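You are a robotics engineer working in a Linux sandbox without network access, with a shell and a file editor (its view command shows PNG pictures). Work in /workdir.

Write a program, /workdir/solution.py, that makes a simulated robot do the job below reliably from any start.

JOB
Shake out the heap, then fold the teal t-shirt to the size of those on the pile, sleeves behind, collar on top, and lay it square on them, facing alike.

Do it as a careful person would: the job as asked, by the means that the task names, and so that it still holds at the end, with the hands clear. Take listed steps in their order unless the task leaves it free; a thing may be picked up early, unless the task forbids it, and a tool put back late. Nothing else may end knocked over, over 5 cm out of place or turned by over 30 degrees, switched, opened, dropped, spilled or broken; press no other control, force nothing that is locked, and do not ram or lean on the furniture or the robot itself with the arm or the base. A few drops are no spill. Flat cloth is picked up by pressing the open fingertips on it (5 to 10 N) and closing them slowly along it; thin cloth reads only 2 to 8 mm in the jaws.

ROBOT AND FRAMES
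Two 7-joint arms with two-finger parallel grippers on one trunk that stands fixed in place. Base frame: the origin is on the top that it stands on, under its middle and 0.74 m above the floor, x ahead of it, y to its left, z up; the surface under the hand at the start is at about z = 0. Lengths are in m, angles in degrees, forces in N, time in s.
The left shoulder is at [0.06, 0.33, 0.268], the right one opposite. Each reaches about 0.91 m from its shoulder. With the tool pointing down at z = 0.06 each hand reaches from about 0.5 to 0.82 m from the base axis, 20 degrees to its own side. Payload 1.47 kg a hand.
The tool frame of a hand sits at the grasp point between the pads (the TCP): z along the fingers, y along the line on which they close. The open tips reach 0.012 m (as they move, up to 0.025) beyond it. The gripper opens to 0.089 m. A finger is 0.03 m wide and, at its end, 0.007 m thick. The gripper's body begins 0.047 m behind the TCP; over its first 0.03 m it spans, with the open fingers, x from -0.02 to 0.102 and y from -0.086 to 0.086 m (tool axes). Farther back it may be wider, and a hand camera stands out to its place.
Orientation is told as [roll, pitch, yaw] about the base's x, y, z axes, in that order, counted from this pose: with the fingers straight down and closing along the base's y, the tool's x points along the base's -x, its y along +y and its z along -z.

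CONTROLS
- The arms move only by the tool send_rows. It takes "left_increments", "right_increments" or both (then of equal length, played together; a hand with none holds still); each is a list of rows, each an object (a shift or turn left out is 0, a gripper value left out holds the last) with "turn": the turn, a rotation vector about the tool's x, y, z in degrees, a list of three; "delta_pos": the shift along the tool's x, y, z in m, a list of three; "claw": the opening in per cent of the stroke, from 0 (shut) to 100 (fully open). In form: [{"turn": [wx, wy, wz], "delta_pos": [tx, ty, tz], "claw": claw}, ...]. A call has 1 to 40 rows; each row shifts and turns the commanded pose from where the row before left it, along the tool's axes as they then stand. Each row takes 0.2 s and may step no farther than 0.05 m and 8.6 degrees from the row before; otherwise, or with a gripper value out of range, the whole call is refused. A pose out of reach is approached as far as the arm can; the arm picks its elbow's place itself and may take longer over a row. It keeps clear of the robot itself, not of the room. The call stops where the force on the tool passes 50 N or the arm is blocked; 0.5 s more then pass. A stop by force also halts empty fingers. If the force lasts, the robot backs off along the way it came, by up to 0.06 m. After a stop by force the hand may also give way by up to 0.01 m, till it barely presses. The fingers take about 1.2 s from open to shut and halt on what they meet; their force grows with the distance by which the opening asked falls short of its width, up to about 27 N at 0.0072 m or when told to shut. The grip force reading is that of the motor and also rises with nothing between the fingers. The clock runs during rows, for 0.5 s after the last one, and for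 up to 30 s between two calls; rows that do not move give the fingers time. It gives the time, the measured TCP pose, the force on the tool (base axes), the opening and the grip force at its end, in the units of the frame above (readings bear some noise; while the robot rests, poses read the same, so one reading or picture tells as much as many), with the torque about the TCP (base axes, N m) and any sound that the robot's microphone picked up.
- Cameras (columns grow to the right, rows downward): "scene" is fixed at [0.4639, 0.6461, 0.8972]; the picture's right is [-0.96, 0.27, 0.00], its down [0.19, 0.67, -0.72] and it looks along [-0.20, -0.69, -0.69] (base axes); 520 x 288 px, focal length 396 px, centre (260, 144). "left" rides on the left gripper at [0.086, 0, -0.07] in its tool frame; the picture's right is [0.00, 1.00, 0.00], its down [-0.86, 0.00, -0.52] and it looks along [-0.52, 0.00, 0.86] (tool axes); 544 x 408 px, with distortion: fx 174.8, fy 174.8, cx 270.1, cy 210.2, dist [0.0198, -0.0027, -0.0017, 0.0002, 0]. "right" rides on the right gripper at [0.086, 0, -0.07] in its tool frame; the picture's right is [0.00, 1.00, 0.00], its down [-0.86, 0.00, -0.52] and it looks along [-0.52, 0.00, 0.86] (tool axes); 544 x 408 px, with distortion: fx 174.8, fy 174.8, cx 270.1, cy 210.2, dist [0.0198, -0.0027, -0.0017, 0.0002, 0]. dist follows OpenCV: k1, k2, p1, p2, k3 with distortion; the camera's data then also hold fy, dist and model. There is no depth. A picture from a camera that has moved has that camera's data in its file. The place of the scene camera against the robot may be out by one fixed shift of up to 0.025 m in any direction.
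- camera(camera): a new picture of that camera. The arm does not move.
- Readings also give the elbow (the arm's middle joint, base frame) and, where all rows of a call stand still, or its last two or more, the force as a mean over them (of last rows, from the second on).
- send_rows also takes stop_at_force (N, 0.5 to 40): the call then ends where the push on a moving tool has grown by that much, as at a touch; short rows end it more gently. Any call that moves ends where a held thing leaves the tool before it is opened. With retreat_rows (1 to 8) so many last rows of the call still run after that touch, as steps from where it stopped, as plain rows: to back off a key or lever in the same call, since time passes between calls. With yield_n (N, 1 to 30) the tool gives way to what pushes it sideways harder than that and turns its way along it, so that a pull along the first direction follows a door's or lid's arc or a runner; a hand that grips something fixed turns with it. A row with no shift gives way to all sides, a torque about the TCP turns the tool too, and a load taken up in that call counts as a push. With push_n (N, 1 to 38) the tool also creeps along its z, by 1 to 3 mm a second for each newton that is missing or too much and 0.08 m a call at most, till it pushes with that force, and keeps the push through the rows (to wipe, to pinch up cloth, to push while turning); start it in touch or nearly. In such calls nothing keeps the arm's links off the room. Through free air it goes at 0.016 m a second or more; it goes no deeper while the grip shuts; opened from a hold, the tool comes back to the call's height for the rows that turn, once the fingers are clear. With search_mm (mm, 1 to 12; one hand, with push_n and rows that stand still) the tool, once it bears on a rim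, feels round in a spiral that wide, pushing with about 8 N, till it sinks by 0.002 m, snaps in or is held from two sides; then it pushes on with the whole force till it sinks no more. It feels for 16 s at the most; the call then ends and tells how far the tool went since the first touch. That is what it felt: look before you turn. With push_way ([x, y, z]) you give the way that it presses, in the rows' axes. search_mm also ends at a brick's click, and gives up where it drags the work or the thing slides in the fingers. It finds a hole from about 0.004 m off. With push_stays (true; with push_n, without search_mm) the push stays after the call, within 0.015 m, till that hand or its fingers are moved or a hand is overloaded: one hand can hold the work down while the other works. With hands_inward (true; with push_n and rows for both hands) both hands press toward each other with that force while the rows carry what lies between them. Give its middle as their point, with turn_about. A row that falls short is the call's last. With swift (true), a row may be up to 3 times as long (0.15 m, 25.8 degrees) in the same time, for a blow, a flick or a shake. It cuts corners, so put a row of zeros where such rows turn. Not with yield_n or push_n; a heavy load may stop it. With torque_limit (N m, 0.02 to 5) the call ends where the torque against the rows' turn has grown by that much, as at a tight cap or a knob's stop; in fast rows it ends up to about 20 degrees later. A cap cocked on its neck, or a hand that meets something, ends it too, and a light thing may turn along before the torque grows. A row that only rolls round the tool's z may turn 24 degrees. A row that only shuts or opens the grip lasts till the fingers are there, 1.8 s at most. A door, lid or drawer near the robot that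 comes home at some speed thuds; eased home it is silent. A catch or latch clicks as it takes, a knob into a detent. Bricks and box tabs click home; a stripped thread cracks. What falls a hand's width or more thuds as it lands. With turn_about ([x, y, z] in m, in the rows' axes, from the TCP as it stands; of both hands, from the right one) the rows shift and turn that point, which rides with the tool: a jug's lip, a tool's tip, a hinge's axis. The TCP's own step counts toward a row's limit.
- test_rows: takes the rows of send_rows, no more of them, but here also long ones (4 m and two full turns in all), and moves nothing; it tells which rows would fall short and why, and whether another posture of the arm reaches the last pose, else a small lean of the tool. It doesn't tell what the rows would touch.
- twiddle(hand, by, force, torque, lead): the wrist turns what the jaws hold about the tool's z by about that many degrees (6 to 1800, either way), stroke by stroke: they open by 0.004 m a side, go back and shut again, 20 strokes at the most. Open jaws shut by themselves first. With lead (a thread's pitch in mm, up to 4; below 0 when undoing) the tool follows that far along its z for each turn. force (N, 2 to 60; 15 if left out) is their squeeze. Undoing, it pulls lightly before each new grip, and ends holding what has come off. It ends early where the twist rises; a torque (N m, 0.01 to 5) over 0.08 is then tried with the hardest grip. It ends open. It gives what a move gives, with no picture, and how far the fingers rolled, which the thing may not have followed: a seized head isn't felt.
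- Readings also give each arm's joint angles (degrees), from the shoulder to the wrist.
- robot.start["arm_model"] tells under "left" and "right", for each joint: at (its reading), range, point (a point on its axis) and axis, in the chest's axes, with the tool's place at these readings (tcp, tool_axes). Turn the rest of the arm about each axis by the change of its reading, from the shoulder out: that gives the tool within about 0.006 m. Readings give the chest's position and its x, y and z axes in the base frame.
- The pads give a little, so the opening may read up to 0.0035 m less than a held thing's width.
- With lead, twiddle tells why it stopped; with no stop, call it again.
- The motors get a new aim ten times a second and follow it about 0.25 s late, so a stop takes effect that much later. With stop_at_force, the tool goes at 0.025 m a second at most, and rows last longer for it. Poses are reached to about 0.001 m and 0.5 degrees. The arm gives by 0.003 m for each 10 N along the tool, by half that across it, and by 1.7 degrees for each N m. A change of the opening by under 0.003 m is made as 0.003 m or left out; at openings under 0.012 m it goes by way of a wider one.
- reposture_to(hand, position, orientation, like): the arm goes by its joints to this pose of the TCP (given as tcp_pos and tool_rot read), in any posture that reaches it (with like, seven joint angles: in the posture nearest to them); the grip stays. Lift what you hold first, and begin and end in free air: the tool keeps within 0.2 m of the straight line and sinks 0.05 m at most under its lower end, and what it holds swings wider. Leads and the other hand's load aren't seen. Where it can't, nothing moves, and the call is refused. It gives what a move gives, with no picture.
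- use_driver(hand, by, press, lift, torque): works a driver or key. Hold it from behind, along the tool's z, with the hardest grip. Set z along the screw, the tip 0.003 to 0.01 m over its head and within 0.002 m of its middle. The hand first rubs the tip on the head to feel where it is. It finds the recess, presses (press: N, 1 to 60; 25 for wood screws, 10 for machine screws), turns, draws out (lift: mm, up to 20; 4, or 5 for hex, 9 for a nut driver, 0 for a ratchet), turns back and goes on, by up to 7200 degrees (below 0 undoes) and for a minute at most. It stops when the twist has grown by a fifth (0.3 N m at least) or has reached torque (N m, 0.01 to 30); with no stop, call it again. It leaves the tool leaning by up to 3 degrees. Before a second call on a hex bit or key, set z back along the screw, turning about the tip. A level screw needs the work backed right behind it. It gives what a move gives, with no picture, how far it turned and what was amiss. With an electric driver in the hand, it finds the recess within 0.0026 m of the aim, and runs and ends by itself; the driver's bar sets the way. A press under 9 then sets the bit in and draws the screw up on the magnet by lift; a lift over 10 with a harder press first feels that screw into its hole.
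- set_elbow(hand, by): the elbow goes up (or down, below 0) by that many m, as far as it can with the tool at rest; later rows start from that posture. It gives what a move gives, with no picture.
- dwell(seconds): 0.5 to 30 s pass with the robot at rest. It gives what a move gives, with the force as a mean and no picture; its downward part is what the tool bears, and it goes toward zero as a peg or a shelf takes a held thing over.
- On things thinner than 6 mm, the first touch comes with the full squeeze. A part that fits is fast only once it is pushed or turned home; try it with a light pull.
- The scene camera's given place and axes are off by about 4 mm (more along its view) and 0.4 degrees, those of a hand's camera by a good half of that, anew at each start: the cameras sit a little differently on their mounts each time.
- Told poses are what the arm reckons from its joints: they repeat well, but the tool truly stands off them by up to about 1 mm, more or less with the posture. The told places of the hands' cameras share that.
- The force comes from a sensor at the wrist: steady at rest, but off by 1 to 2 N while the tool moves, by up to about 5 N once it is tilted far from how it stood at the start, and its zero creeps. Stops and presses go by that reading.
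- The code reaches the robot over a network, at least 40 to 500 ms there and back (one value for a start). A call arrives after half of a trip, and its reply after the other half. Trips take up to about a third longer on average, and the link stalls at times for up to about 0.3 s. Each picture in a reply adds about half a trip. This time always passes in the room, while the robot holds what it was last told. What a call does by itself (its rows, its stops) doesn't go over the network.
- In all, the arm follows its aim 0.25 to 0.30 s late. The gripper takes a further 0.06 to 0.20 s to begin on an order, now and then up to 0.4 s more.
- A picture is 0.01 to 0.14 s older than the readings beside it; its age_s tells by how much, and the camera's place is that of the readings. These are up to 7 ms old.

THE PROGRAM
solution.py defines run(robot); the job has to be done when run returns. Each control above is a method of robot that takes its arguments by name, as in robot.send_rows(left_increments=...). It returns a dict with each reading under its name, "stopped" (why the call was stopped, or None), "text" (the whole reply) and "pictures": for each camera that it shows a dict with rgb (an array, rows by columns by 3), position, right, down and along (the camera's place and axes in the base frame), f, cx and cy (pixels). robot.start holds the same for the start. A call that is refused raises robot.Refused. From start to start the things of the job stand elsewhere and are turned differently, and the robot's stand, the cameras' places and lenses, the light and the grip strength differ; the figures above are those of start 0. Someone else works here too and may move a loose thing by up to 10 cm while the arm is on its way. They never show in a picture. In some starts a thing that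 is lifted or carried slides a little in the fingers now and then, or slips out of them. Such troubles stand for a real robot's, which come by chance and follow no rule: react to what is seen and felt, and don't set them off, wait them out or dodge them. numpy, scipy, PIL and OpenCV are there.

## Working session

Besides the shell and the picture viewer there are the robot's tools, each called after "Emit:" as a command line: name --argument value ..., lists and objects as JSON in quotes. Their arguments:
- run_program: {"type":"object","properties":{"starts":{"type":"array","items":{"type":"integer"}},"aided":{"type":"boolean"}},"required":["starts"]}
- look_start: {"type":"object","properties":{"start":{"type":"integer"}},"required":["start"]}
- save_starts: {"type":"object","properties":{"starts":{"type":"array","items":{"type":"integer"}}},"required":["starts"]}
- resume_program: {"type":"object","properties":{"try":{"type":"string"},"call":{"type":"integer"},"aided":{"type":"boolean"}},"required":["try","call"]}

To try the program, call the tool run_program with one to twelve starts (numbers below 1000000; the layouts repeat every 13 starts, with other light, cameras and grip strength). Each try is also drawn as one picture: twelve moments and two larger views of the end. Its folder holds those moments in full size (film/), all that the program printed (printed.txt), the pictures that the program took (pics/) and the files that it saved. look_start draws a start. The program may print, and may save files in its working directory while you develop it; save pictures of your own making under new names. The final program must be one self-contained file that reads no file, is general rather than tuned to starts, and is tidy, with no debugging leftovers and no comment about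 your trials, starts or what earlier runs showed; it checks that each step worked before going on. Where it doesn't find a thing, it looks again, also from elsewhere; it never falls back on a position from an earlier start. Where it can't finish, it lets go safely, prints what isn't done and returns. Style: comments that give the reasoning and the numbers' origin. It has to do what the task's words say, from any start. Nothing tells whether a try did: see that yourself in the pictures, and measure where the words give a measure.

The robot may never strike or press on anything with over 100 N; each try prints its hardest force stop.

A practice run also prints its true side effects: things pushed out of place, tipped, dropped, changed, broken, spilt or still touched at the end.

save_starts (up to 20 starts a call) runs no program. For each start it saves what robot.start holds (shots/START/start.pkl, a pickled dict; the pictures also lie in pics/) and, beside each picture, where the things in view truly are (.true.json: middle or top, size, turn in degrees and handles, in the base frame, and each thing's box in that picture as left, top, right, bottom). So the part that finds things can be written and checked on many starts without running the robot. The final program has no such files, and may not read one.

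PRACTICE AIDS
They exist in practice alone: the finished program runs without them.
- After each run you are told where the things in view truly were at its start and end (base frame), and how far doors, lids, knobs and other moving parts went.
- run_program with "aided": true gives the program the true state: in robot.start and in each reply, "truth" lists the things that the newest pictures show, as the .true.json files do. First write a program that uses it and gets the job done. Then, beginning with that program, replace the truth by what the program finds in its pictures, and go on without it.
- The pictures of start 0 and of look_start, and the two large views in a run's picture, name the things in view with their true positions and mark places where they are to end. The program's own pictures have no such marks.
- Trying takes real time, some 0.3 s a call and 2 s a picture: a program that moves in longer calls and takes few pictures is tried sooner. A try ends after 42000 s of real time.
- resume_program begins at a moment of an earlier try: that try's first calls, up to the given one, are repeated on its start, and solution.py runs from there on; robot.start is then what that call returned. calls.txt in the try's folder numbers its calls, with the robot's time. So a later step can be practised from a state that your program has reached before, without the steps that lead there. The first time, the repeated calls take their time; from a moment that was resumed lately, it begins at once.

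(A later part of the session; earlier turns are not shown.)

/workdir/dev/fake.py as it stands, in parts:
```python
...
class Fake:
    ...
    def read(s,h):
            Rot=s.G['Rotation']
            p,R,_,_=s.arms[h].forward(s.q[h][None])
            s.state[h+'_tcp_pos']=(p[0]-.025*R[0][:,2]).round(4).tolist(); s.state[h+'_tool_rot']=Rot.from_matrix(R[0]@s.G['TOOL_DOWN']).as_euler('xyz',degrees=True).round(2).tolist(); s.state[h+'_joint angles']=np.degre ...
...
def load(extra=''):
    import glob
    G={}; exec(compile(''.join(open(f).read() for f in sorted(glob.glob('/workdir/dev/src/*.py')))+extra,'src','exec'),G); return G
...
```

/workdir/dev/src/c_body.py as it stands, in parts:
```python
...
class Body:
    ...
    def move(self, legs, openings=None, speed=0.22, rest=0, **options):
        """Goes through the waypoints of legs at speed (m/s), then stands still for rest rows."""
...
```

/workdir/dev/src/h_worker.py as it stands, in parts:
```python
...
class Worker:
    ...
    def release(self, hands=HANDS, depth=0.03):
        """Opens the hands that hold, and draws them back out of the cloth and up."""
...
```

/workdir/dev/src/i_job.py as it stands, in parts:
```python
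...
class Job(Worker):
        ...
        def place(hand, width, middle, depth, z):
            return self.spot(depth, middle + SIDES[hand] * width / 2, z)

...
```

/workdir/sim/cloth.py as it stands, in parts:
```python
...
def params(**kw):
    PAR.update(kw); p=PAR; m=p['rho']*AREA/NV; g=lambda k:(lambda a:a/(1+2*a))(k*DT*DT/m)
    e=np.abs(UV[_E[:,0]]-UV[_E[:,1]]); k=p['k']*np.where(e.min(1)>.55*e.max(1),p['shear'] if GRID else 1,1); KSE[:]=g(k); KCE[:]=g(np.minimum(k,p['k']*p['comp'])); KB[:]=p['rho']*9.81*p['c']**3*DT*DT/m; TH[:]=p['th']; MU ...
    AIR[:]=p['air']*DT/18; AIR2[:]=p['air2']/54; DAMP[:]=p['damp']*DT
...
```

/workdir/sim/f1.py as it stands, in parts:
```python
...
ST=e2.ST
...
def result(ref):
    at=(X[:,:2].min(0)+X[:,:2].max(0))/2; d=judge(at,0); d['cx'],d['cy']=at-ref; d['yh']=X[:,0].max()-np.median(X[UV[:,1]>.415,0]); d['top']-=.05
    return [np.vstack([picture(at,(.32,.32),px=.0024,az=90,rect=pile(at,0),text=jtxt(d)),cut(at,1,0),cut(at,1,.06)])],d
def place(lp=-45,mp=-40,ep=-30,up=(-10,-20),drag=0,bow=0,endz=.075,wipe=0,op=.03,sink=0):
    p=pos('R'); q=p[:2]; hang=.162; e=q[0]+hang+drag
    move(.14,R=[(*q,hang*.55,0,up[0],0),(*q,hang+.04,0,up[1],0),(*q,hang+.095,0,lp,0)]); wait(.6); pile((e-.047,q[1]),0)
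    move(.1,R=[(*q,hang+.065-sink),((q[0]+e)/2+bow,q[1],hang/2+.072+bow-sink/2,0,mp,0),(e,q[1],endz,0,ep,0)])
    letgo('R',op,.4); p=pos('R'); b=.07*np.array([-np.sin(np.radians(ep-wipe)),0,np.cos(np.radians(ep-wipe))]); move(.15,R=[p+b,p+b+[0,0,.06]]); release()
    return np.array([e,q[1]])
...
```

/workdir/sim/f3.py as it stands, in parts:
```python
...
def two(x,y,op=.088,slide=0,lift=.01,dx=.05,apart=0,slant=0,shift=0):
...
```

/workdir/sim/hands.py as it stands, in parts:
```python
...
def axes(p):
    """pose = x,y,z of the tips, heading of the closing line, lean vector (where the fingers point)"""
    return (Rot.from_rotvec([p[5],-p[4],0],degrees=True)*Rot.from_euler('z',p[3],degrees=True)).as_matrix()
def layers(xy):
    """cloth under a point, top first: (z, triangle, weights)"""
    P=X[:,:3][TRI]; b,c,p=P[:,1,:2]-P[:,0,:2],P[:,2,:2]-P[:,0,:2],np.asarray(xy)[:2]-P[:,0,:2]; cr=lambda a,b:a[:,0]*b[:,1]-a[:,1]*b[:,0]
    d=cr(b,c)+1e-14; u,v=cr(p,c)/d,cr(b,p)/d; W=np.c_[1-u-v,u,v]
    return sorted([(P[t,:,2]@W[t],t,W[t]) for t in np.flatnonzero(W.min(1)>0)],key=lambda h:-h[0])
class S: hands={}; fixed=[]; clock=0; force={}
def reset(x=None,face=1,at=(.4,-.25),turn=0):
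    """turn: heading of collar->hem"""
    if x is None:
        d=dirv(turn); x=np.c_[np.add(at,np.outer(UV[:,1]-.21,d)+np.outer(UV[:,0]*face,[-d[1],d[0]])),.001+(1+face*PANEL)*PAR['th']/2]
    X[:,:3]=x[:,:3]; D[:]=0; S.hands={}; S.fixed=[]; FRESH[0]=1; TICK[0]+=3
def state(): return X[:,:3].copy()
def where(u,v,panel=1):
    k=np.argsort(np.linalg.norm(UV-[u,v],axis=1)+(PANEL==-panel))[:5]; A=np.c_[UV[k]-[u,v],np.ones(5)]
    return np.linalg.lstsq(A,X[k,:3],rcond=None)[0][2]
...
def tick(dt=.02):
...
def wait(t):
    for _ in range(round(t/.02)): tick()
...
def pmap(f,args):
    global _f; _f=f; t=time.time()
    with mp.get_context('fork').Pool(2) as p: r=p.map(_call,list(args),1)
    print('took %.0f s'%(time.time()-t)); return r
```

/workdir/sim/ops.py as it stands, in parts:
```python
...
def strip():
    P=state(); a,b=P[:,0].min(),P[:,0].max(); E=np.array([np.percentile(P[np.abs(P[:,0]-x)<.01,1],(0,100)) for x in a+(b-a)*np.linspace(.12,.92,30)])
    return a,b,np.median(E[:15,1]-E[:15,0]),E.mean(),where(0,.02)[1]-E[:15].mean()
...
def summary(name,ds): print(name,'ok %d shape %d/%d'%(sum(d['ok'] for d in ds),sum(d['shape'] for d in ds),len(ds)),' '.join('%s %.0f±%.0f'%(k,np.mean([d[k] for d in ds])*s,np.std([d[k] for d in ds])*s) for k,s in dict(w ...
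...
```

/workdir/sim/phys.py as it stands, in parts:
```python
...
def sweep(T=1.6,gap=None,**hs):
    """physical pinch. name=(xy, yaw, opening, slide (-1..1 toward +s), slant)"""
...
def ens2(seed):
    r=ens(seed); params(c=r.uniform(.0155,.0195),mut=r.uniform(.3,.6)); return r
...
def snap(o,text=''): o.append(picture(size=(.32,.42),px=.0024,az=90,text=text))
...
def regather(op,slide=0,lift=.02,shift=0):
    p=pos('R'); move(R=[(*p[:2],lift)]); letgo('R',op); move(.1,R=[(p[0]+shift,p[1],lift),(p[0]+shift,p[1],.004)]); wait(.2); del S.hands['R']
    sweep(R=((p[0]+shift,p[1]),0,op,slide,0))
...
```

View /workdir/dev/m.png

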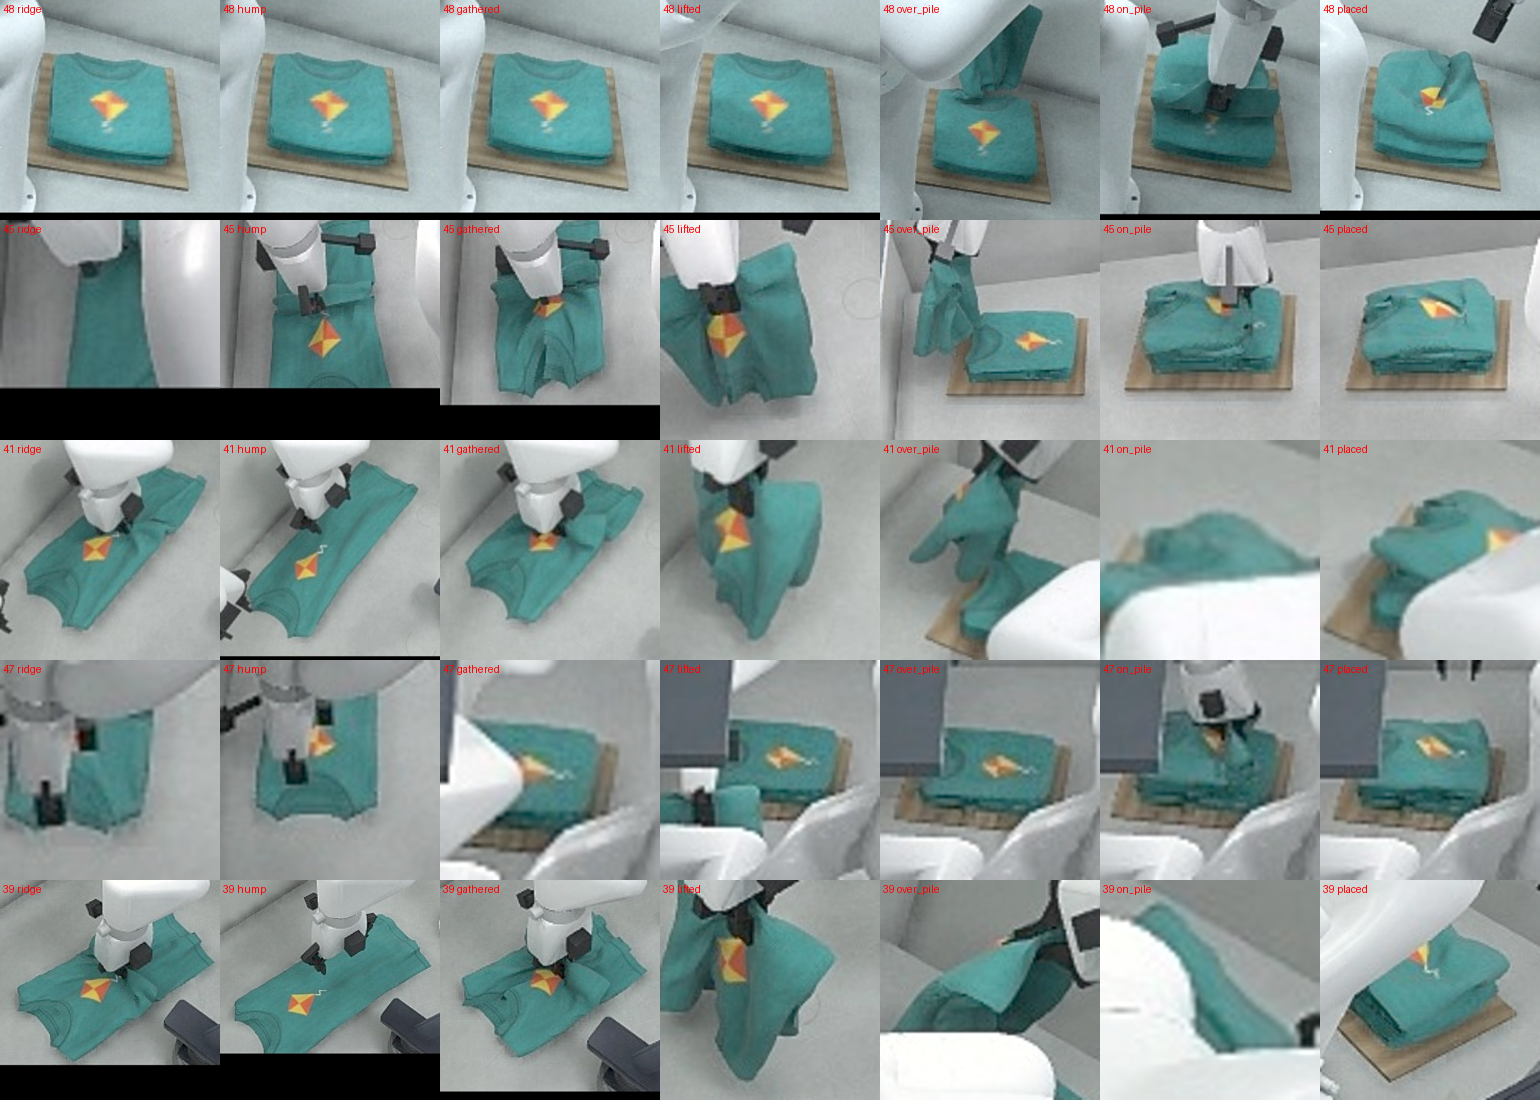

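```bash
cd /workdir/sim; grep -n "^def ens" -A4 ops.py | cut -c1-250; cat > f4.py <<'E'
from f3 import *
def packet(seed):
    r=ens2(seed%24); params(mut=.8); r=np.random.RandomState(seed); reset(ST[6][seed%24]); wait(.1)
    a,b,w,y,_=strip(); y+=r.normal(0,.003); x=a+.232+r.normal(0,.003)
    if seed%2: x=two(x,y); sweep(R=((x,y),0,.088,1,0))
    else: sweep(R=((x,y),0,.088,.5,0)); regather(.088,1,.02,0)
    wait(.2); ref=place(drag=.015,up=(5,-15),lp=-30,mp=-20,ep=-10); return state(),S.fixed,ref
if not os.path.exists('pk4.pkl'): pickle.dump(pmap(packet,range(48)),open('pk4.pkl','wb'))
PK=pickle.load(open('pk4.pkl','rb'))
def spread(xy,yaw,a=.04,b=.089,most=9,lim=2.5,floor=.051):
    th=PAR['th']; p=np.r_[xy,floor,yaw,0,0]; R=axes(p); H=[]
    for n,s in zip('LR',(-1,1)):
        rows=[]
        for y in(-.012,0,.012):
            Ls=layers(p[:3]+R@[s*(a/2+.003),y,0]); rows+=[(s*(a/2+.003),y,z-floor,len(Ls)-1-k,t,*w) for k,(z,t,w) in enumerate(Ls[:most])]
        r=np.array(rows).reshape(-1,8); S.hands[n]=h=dict(pose=p,mid=p,aim=p,loc=r[:,:3].copy(),tri=r[:,4].astype(int),w=r[:,5:],at=p[:3]+r[:,:3]@R.T,r=r,gap=0); H.append((h,s))
    def slip(step):
        for h,s in H:
            f=-(h['F']@R[:,0])*s if 'F' in h else 0; h['loc'][:,0]+=s*(step if f<lim else -.0004)
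        tick()
    for f in np.linspace(0,1,25)[1:]:
        for h,s in H: h['loc'][:,2]=h['r'][:,2]*(1-f)+f*np.minimum(h['r'][:,3]*th,h['r'][:,2])
        slip(0)
    for _ in range(40): slip((b-a)/80)
    release(rest=.4)
def run(seed,ops=(),**kw):
    ens2(seed%24); reset(PK[seed][0]); S.fixed=PK[seed][1]; ref=PK[seed][2]; c=ref-[.047+.112,0]; wait(.1)
    for y,x,yaw in ops: spread(c+[y,x],yaw,**kw)
    return result(ref)
A=[(.035,0,90),(.1,0,90),(.17,0,90)]
if __name__=='__main__':
    R=pmap(run,range(48)); summary('none',[r[1] for r in R]); worst=np.argsort([min(r[1]['col'],r[1]['face']) for r in R])[:12]; rows=[np.hstack([R[k][0][0][:133] for k in worst])]
    for ops,kw in((A,{}),(A,dict(most=2)),(A+[(.16,0,0)],dict(most=4)),(A[::-1]+A[:1],dict(a=.06))):
        R=pmap(lambda s:run(s,ops,**kw),range(48)); summary((len(ops),kw),[r[1] for r in R]); rows.append(np.hstack([R[k][0][0][:133] for k in worst]))
    cv2.imwrite('/workdir/dev/m.png',np.vstack(rows)[...,::-1])
E
timeout 570 python3 f4.py
```

```text
2:def ens(seed):
3-    r=np.random.RandomState(seed); lu=lambda a,b:np.exp(r.uniform(np.log(a),np.log(b)))
4-    params(c=r.uniform(.013,.018),comp=lu(.01,.05) if GRID else lu(.008,.025),shear=lu(.015,.1),mu=r.uniform(.3,.7),mut=r.uniform(.35,.7),mup=r.uniform(.4,.8),k=280); return r
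5-def ptxt(): return 'c%.0f k%.3f s%.2f u%.2f t%.2f'%(PAR['c']*1e4,PAR['comp'],PAR['shear'],PAR['mu'],PAR['mut'])
6-def bend(P,p,n,r):
took 121 s
took 1 s
none ok 19 shape 19/48 w 196±21 l 225±15 fill 84±7 top 52±14 h90 42±11 off 48±247 cx -66±25 cy -2±10 yh 149±25
took 48 s
(3, {}) ok 19 shape 20/48 w 203±23 l 228±16 fill 84±6 top 46±10 h90 36±7 off 25±205 cx -66±27 cy -3±11 yh 150±26
took 49 s
(3, {'most': 2}) ok 21 shape 20/48 w 200±24 l 230±14 fill 85±6 top 45±9 h90 35±6 off 24±205 cx -66±27 cy -3±12 yh 151±25
took 66 s
(4, {'most': 4}) ok 22 shape 22/48 w 204±23 l 230±14 fill 84±6 top 44±9 h90 34±6 off 3±148 cx -68±30 cy -2±12 yh 151±25
took 65 s
(4, {'a': 0.06}) ok 21 shape 21/48 w 208±27 l 231±16 fill 84±6 top 45±11 h90 35±7 off -20±30 cx -68±28 cy -4±12 yh 151±27
```

View /workdir/dev/m.png

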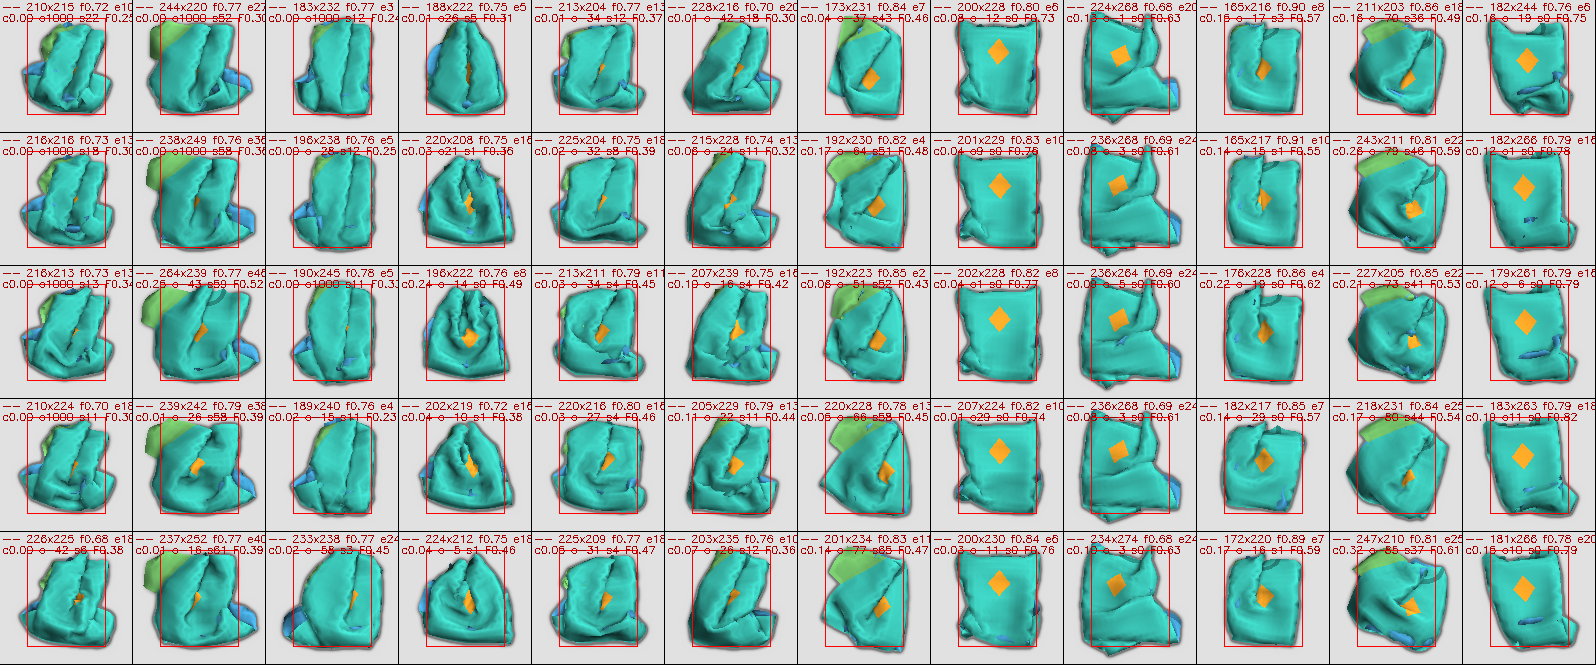

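```bash
cd /workdir/sim; sed -i "s/d\['top'\]-=.05/d['top']-=.05; d['hang']=np.linalg.norm((where(.058,.01)-where(-.058,.01))[:2])/" f1.py; sed -e "s/params(mut=.8)/params(mut=.52)/; s/pk4/pk5/g; s/up=(5,-15),lp=-30,mp=-20,ep=-10/up=(0,-15),lp=-30,mp=-20,ep=-10/; s/worst=np.argsort(.*)\[:12\]/worst=np.argsort([r[1]['hang'] for r in R])[2:26:2]/; s/for ops,kw in((A,{}).*/for ops,kw in((A,dict(most=2)),(A[:1],dict(most=4)),(A+[(.16,0,0)],dict(most=4))):/" f4.py > f5.py; timeout 570 python3 f5.py | grep -v took
```

```text
none ok 19 shape 17/48 w 200±29 l 229±14 fill 84±6 top 49±13 h90 38±9 off 2±148 cx -62±20 cy -0±11 yh 159±20 hang 106±18
(3, {'most': 2}) ok 21 shape 20/48 w 203±29 l 231±13 fill 85±6 top 44±10 h90 34±6 off -20±29 cx -63±22 cy 0±12 yh 160±20 hang 106±16
(1, {'most': 4}) ok 21 shape 20/48 w 204±29 l 228±13 fill 84±6 top 49±13 h90 37±8 off -19±27 cx -63±21 cy -0±12 yh 159±20 hang 107±17
(4, {'most': 4}) ok 20 shape 20/48 w 207±30 l 232±14 fill 84±6 top 43±9 h90 33±6 off -20±30 cx -64±25 cy 0±13 yh 160±21 hang 108±16
```

View /workdir/dev/m.png

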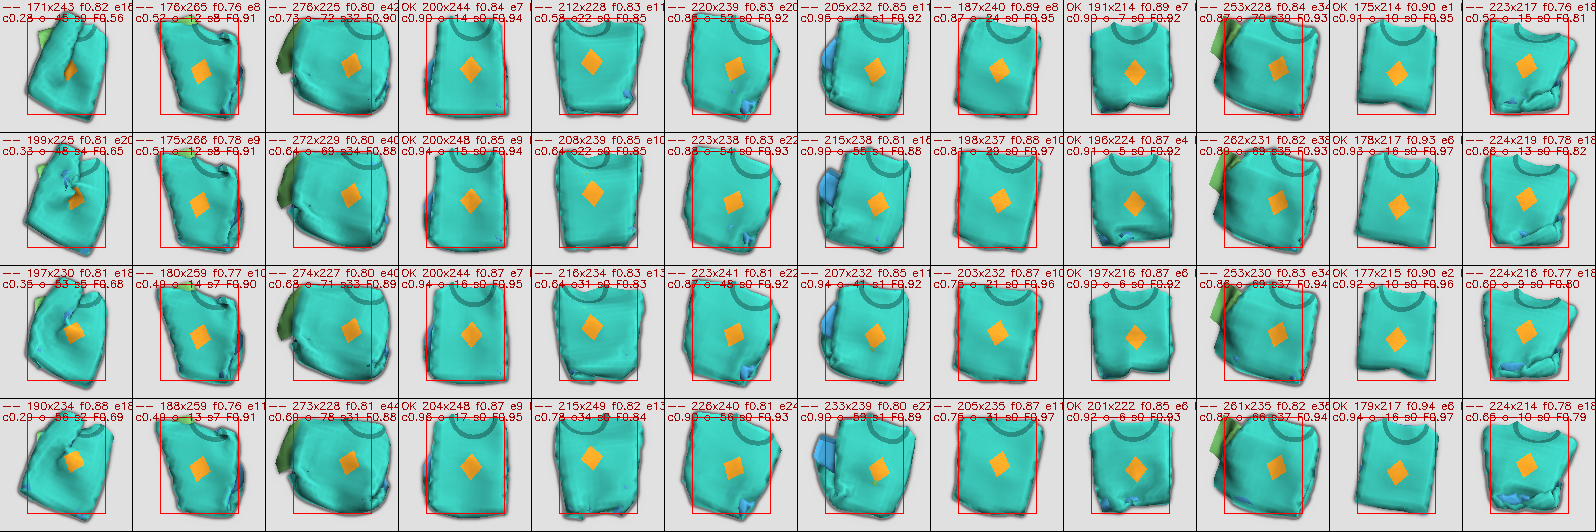

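```bash
cd /workdir/sim; cat > f6.py <<'E'
from f3 import *
neck=lambda:np.linalg.norm((where(.058,.01)-where(-.058,.01))[:2])
def run(seed,firsts=({},),op=.088,slide=1,dx=0,fold=.232,one=None,kw={}):
    r=ens2(seed%24); r=np.random.RandomState(seed); params(mu=r.uniform(.7,.9),mut=r.uniform(.6,.75)); reset(ST[6][seed%24]); wait(.1)
    a,b,w,y,_=strip(); y+=r.normal(0,.003); fold+=r.normal(0,.003); x=a+fold; o=[]
    if one is not None: sweep(R=((x,y),0,.088,one,0)); regather(op,slide,.02,dx)
    else:
        for f in firsts: f=dict(f); x=two(x+f.pop('at',0),y,**f)
        sweep(R=((x+dx,y),0,op,slide,0))
    wait(.2); n=neck(); snap(o,'%d'%(n*1e3))
    im,d=result(place(drag=.015,**{'up':(-15,-30),**kw})); d['yc']=n; return [np.vstack([o[0],im[0][:133]])],d
C=dict(base={},one=dict(one=.5),sym=dict(slide=0),hem=dict(slide=-1),twice=dict(firsts=[{},dict(op=.05,slide=1)],op=.05,slide=0),onesym=dict(one=0,slide=0))
def go(C,n=24):
    rows=[]
    for k in sys.argv[1:] or C:
        R=pmap(lambda s:run(s,**C[k]),range(n)); summary(k,[r[1] for r in R]); sys.stdout.flush(); rows.append(np.hstack([r[0][0] for r in R[:12]]))
    cv2.imwrite('/workdir/dev/m.png',np.vstack(rows)[...,::-1])
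if __name__=='__main__': go(C)
E
timeout 575 python3 f6.py base one sym hem twice | grep -v took
```

```text
base ok 18 shape 19/24 w 179±8 l 220±9 fill 89±3 top 46±8 h90 37±6 off -2±7 cx -43±5 cy -3±7 yc 112±1 yh 170±10 hang 103±22
one ok 3 shape 4/24 w 197±22 l 221±13 fill 82±6 top 56±14 h90 46±11 off 18±206 cx -68±19 cy -1±14 yc 73±38 yh 159±27 hang 90±29
sym ok 14 shape 15/24 w 184±13 l 224±11 fill 88±4 top 52±9 h90 42±7 off -8±10 cx -52±6 cy -3±7 yc 112±2 yh 159±11 hang 108±13
hem ok 8 shape 7/24 w 179±9 l 220±11 fill 88±3 top 55±7 h90 45±6 off -5±11 cx -51±5 cy -0±7 yc 115±0 yh 151±13 hang 96±28
twice ok 7 shape 13/24 w 187±13 l 207±12 fill 87±3 top 48±6 h90 41±5 off -5±10 cx -53±7 cy -2±6 yc 113±1 yh 148±18 hang 108±12
```

View /workdir/dev/m.png

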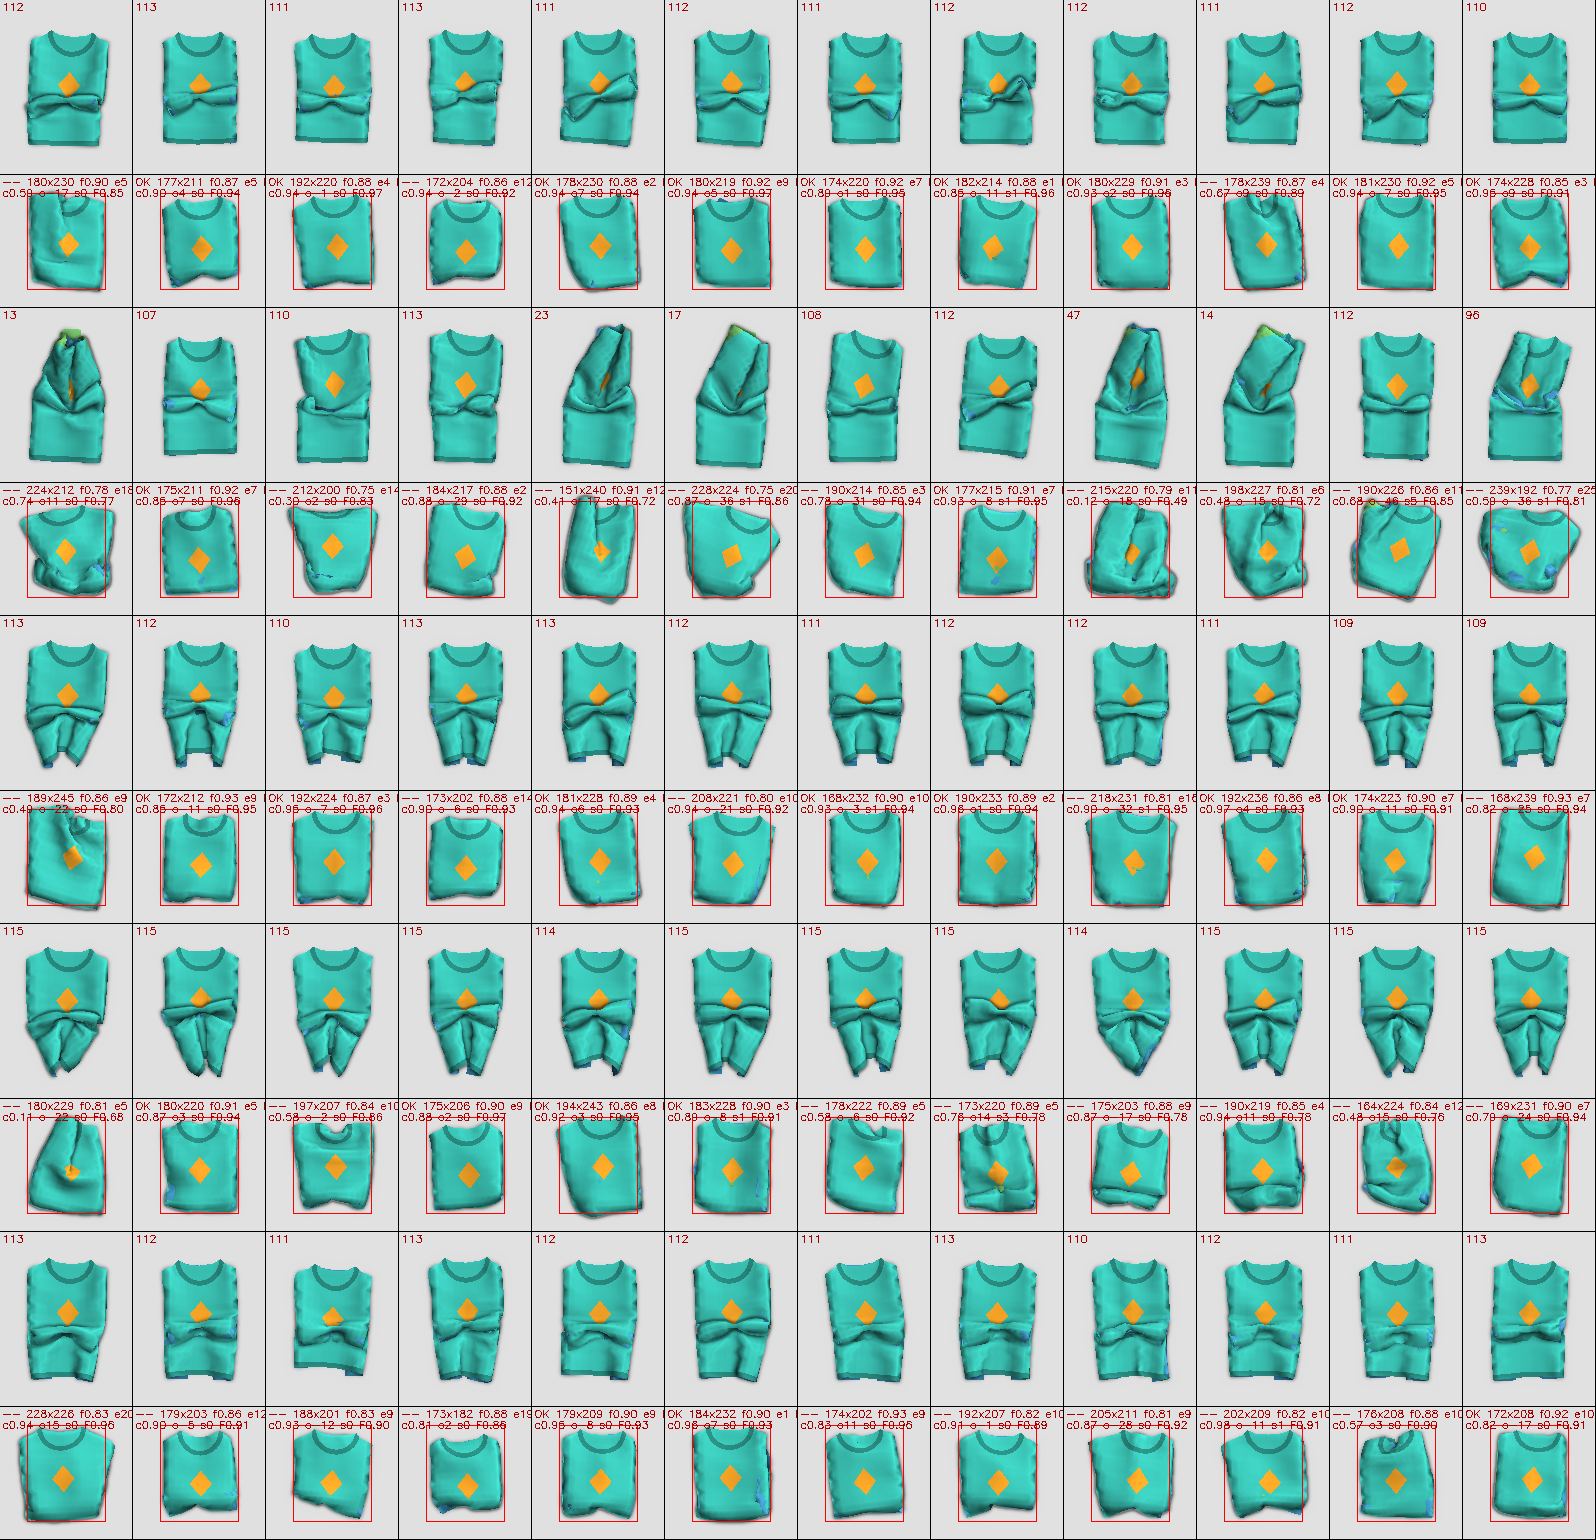

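```bash
cd /workdir/sim; python3 - <<'E'
s=open('f1.py').read()
s=s.replace("op=.03,sink=0):","op=.03,sink=0,peel=0,speed=.14,bob=0):").replace("p=pos('R'); q=p[:2]; hang=.162;","p=pos('R'); q=p[:2]+[peel,0]; hang=.162;").replace("move(.14,R=[(*q,hang*.55,0,up[0],0),(*q,hang+.04,0,up[1],0),(*q,hang+.095,0,lp,0)]); wait(.6);","move(speed,R=[(*(.3*p[:2]+.7*q),hang*.55,0,up[0],0),(*q,hang+.04,0,up[1],0),(*q,hang+.095,0,lp,0)])\n    if bob: move(.5,R=[(q[0]+bob,q[1],hang+.095),(*q,hang+.095)]*2); wait(.6)\n    wait(.6);")
open('f1.py','w').write(s)
E
cat > f7.py <<'E'
from f6 import *
def gath(seed):
    r=ens2(seed%24); r=np.random.RandomState(seed); par(seed); reset(ST[6][seed%24]); wait(.3)
    a,b,w,y,_=strip(); y+=r.normal(0,.003); x=two(a+.235+r.normal(0,.003),y); sweep(R=((x,y),0,.088,1,0)); wait(.2)
    return state(),copy.deepcopy(S.hands)
def par(seed): ens2(seed%24); r=np.random.RandomState(seed+99); params(mu=r.uniform(.6,.9),mut=r.uniform(.55,.75),c=r.uniform(.0125,.016))
if not os.path.exists('g7.pkl'): pickle.dump(pmap(gath,range(36)),open('g7.pkl','wb'))
G7=pickle.load(open('g7.pkl','rb'))
def run(seed,**kw):
    par(seed); reset(G7[seed][0]); S.hands=copy.deepcopy(G7[seed][1]); n=neck(); im,d=result(place(**{'drag':.015,'up':(-15,-30),**kw})); d['yc']=n; return [im[0][:133]],d
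import f6; f6.run=run
if __name__=='__main__': go(dict(flat=dict(up=(0,-15),lp=-30,mp=-20,ep=-10),base={},more=dict(up=(-35,-45)),hem=dict(peel=.1),col=dict(peel=-.08),fast=dict(speed=.4),steep=dict(up=(-30,-60),lp=-65,mp=-55,ep=-45)))
E
timeout 575 python3 f7.py | grep -v took
```

```text
flat ok 13 shape 14/24 w 179±7 l 222±11 fill 89±3 top 49±11 h90 39±8 off -7±10 cx -51±8 cy -1±6 yc 111±7 yh 142±16 hang 106±17
base ok 11 shape 12/24 w 180±10 l 219±10 fill 88±4 top 49±11 h90 39±7 off -7±7 cx -49±7 cy -0±7 yc 111±7 yh 151±14 hang 102±23
more ok 10 shape 10/24 w 181±9 l 219±11 fill 87±4 top 49±10 h90 39±7 off -7±7 cx -47±9 cy -1±9 yc 111±7 yh 150±16 hang 105±16
hem ok 11 shape 12/24 w 179±6 l 220±11 fill 88±4 top 48±11 h90 39±8 off -6±7 cx -47±7 cy -2±8 yc 111±7 yh 154±13 hang 103±19
col ok 14 shape 14/24 w 180±12 l 219±11 fill 88±4 top 49±8 h90 40±7 off -7±10 cx -46±13 cy -0±7 yc 111±7 yh 154±13 hang 101±22
fast ok 10 shape 11/24 w 180±12 l 218±9 fill 88±4 top 49±9 h90 40±7 off 34±202 cx -47±6 cy -1±7 yc 111±7 yh 153±14 hang 102±26
steep ok 9 shape 10/24 w 180±10 l 214±11 fill 87±4 top 49±7 h90 41±7 off -9±7 cx -48±7 cy 0±8 yc 111±7 yh 154±13 hang 101±23
```

View /workdir/dev/m.png

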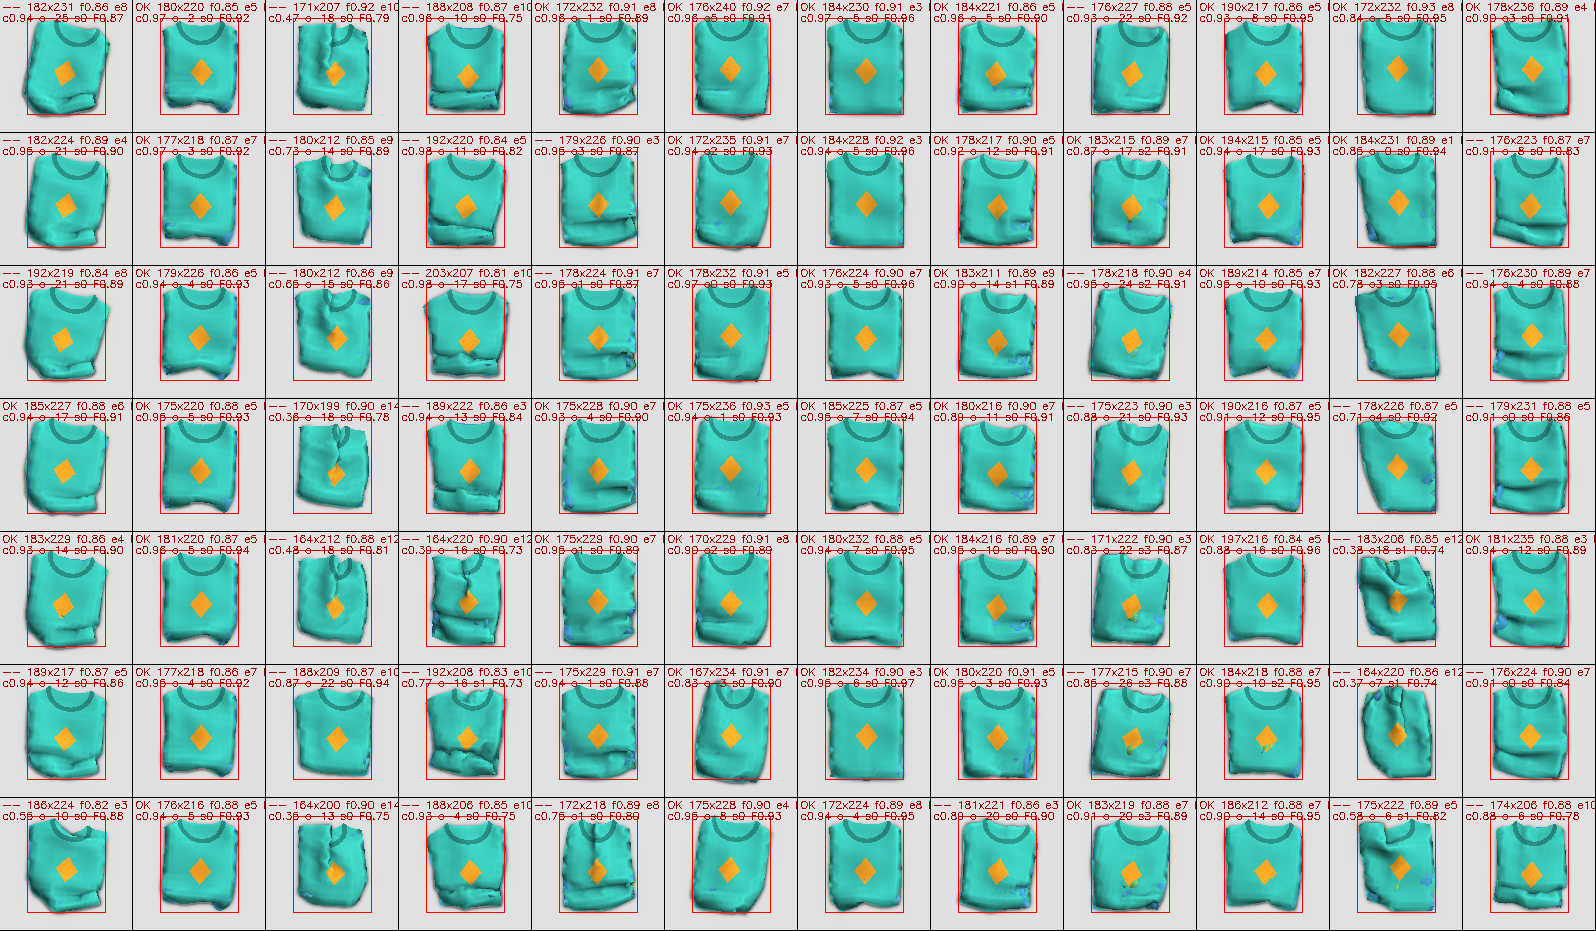

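```bash
cd /workdir/sim; cat > f8.py <<'E'
from f7 import *
from f4 import spread
def packet(s):
    seed=s%36; par(seed); reset(G7[seed][0]); S.hands=copy.deepcopy(G7[seed][1]); ref=place(drag=.015,**(dict(up=(0,-15),lp=-30,mp=-20,ep=-10) if s<36 else dict(up=(-10,-20),peel=-.08))); return state(),S.fixed,ref
if not os.path.exists('pk8.pkl'): pickle.dump(pmap(packet,range(48)),open('pk8.pkl','wb'))
PK=pickle.load(open('pk8.pkl','rb'))
def run(seed,ops=(),**kw):
    par(seed%36); reset(PK[seed][0]); S.fixed=PK[seed][1]; ref=PK[seed][2]; c=ref-[.047+.112,0]; wait(.1)
    for y,x,yaw in ops: spread(c+[y,x],yaw,**kw)
    return result(ref)
A=[(.035,0,90),(.1,0,90),(.165,0,0)]
def go(V):
    R=pmap(run,range(48)); summary('none',[r[1] for r in R]); worst=np.argsort([min(r[1]['col'],r[1]['face']) for r in R])[:18][[0,1,2,3,4,5,6,8,10,12,14,16]]; rows=[np.hstack([R[k][0][0][:133] for k in worst])]
    for ops,kw in V:
        R=pmap(lambda s:run(s,ops,**kw),range(48)); summary((len(ops),kw),[r[1] for r in R]); rows.append(np.hstack([R[k][0][0][:133] for k in worst]))
    cv2.imwrite('/workdir/dev/m.png',np.vstack(rows)[...,::-1])
if __name__=='__main__': go([(A,dict(most=2)),(A,dict(most=9)),(A*2,dict(most=4)),(A*2,dict(most=4,a=.06))])
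E
timeout 578 python3 f8.py | grep -v took
```

```text
none ok 23 shape 22/48 w 180±7 l 222±10 fill 88±3 top 48±11 h90 38±8 off -8±10 cx -50±7 cy -0±6 yh 145±16 hang 103±17
(3, {'most': 2}) ok 29 shape 28/48 w 185±8 l 229±11 fill 88±3 top 42±8 h90 33±5 off -10±12 cx -50±7 cy 1±7 yh 150±14 hang 113±5
(3, {'most': 9}) ok 32 shape 33/48 w 186±9 l 228±10 fill 88±3 top 42±7 h90 32±5 off -9±10 cx -50±8 cy -0±7 yh 150±13 hang 114±1
(6, {'most': 4}) ok 31 shape 31/48 w 191±10 l 232±11 fill 87±3 top 41±7 h90 31±5 off -11±11 cx -50±7 cy 1±7 yh 151±12 hang 115±1
(6, {'most': 4, 'a': 0.06}) ok 32 shape 31/48 w 191±10 l 231±11 fill 88±3 top 40±7 h90 31±5 off -9±10 cx -51±8 cy 1±7 yh 150±14 hang 115±1
```

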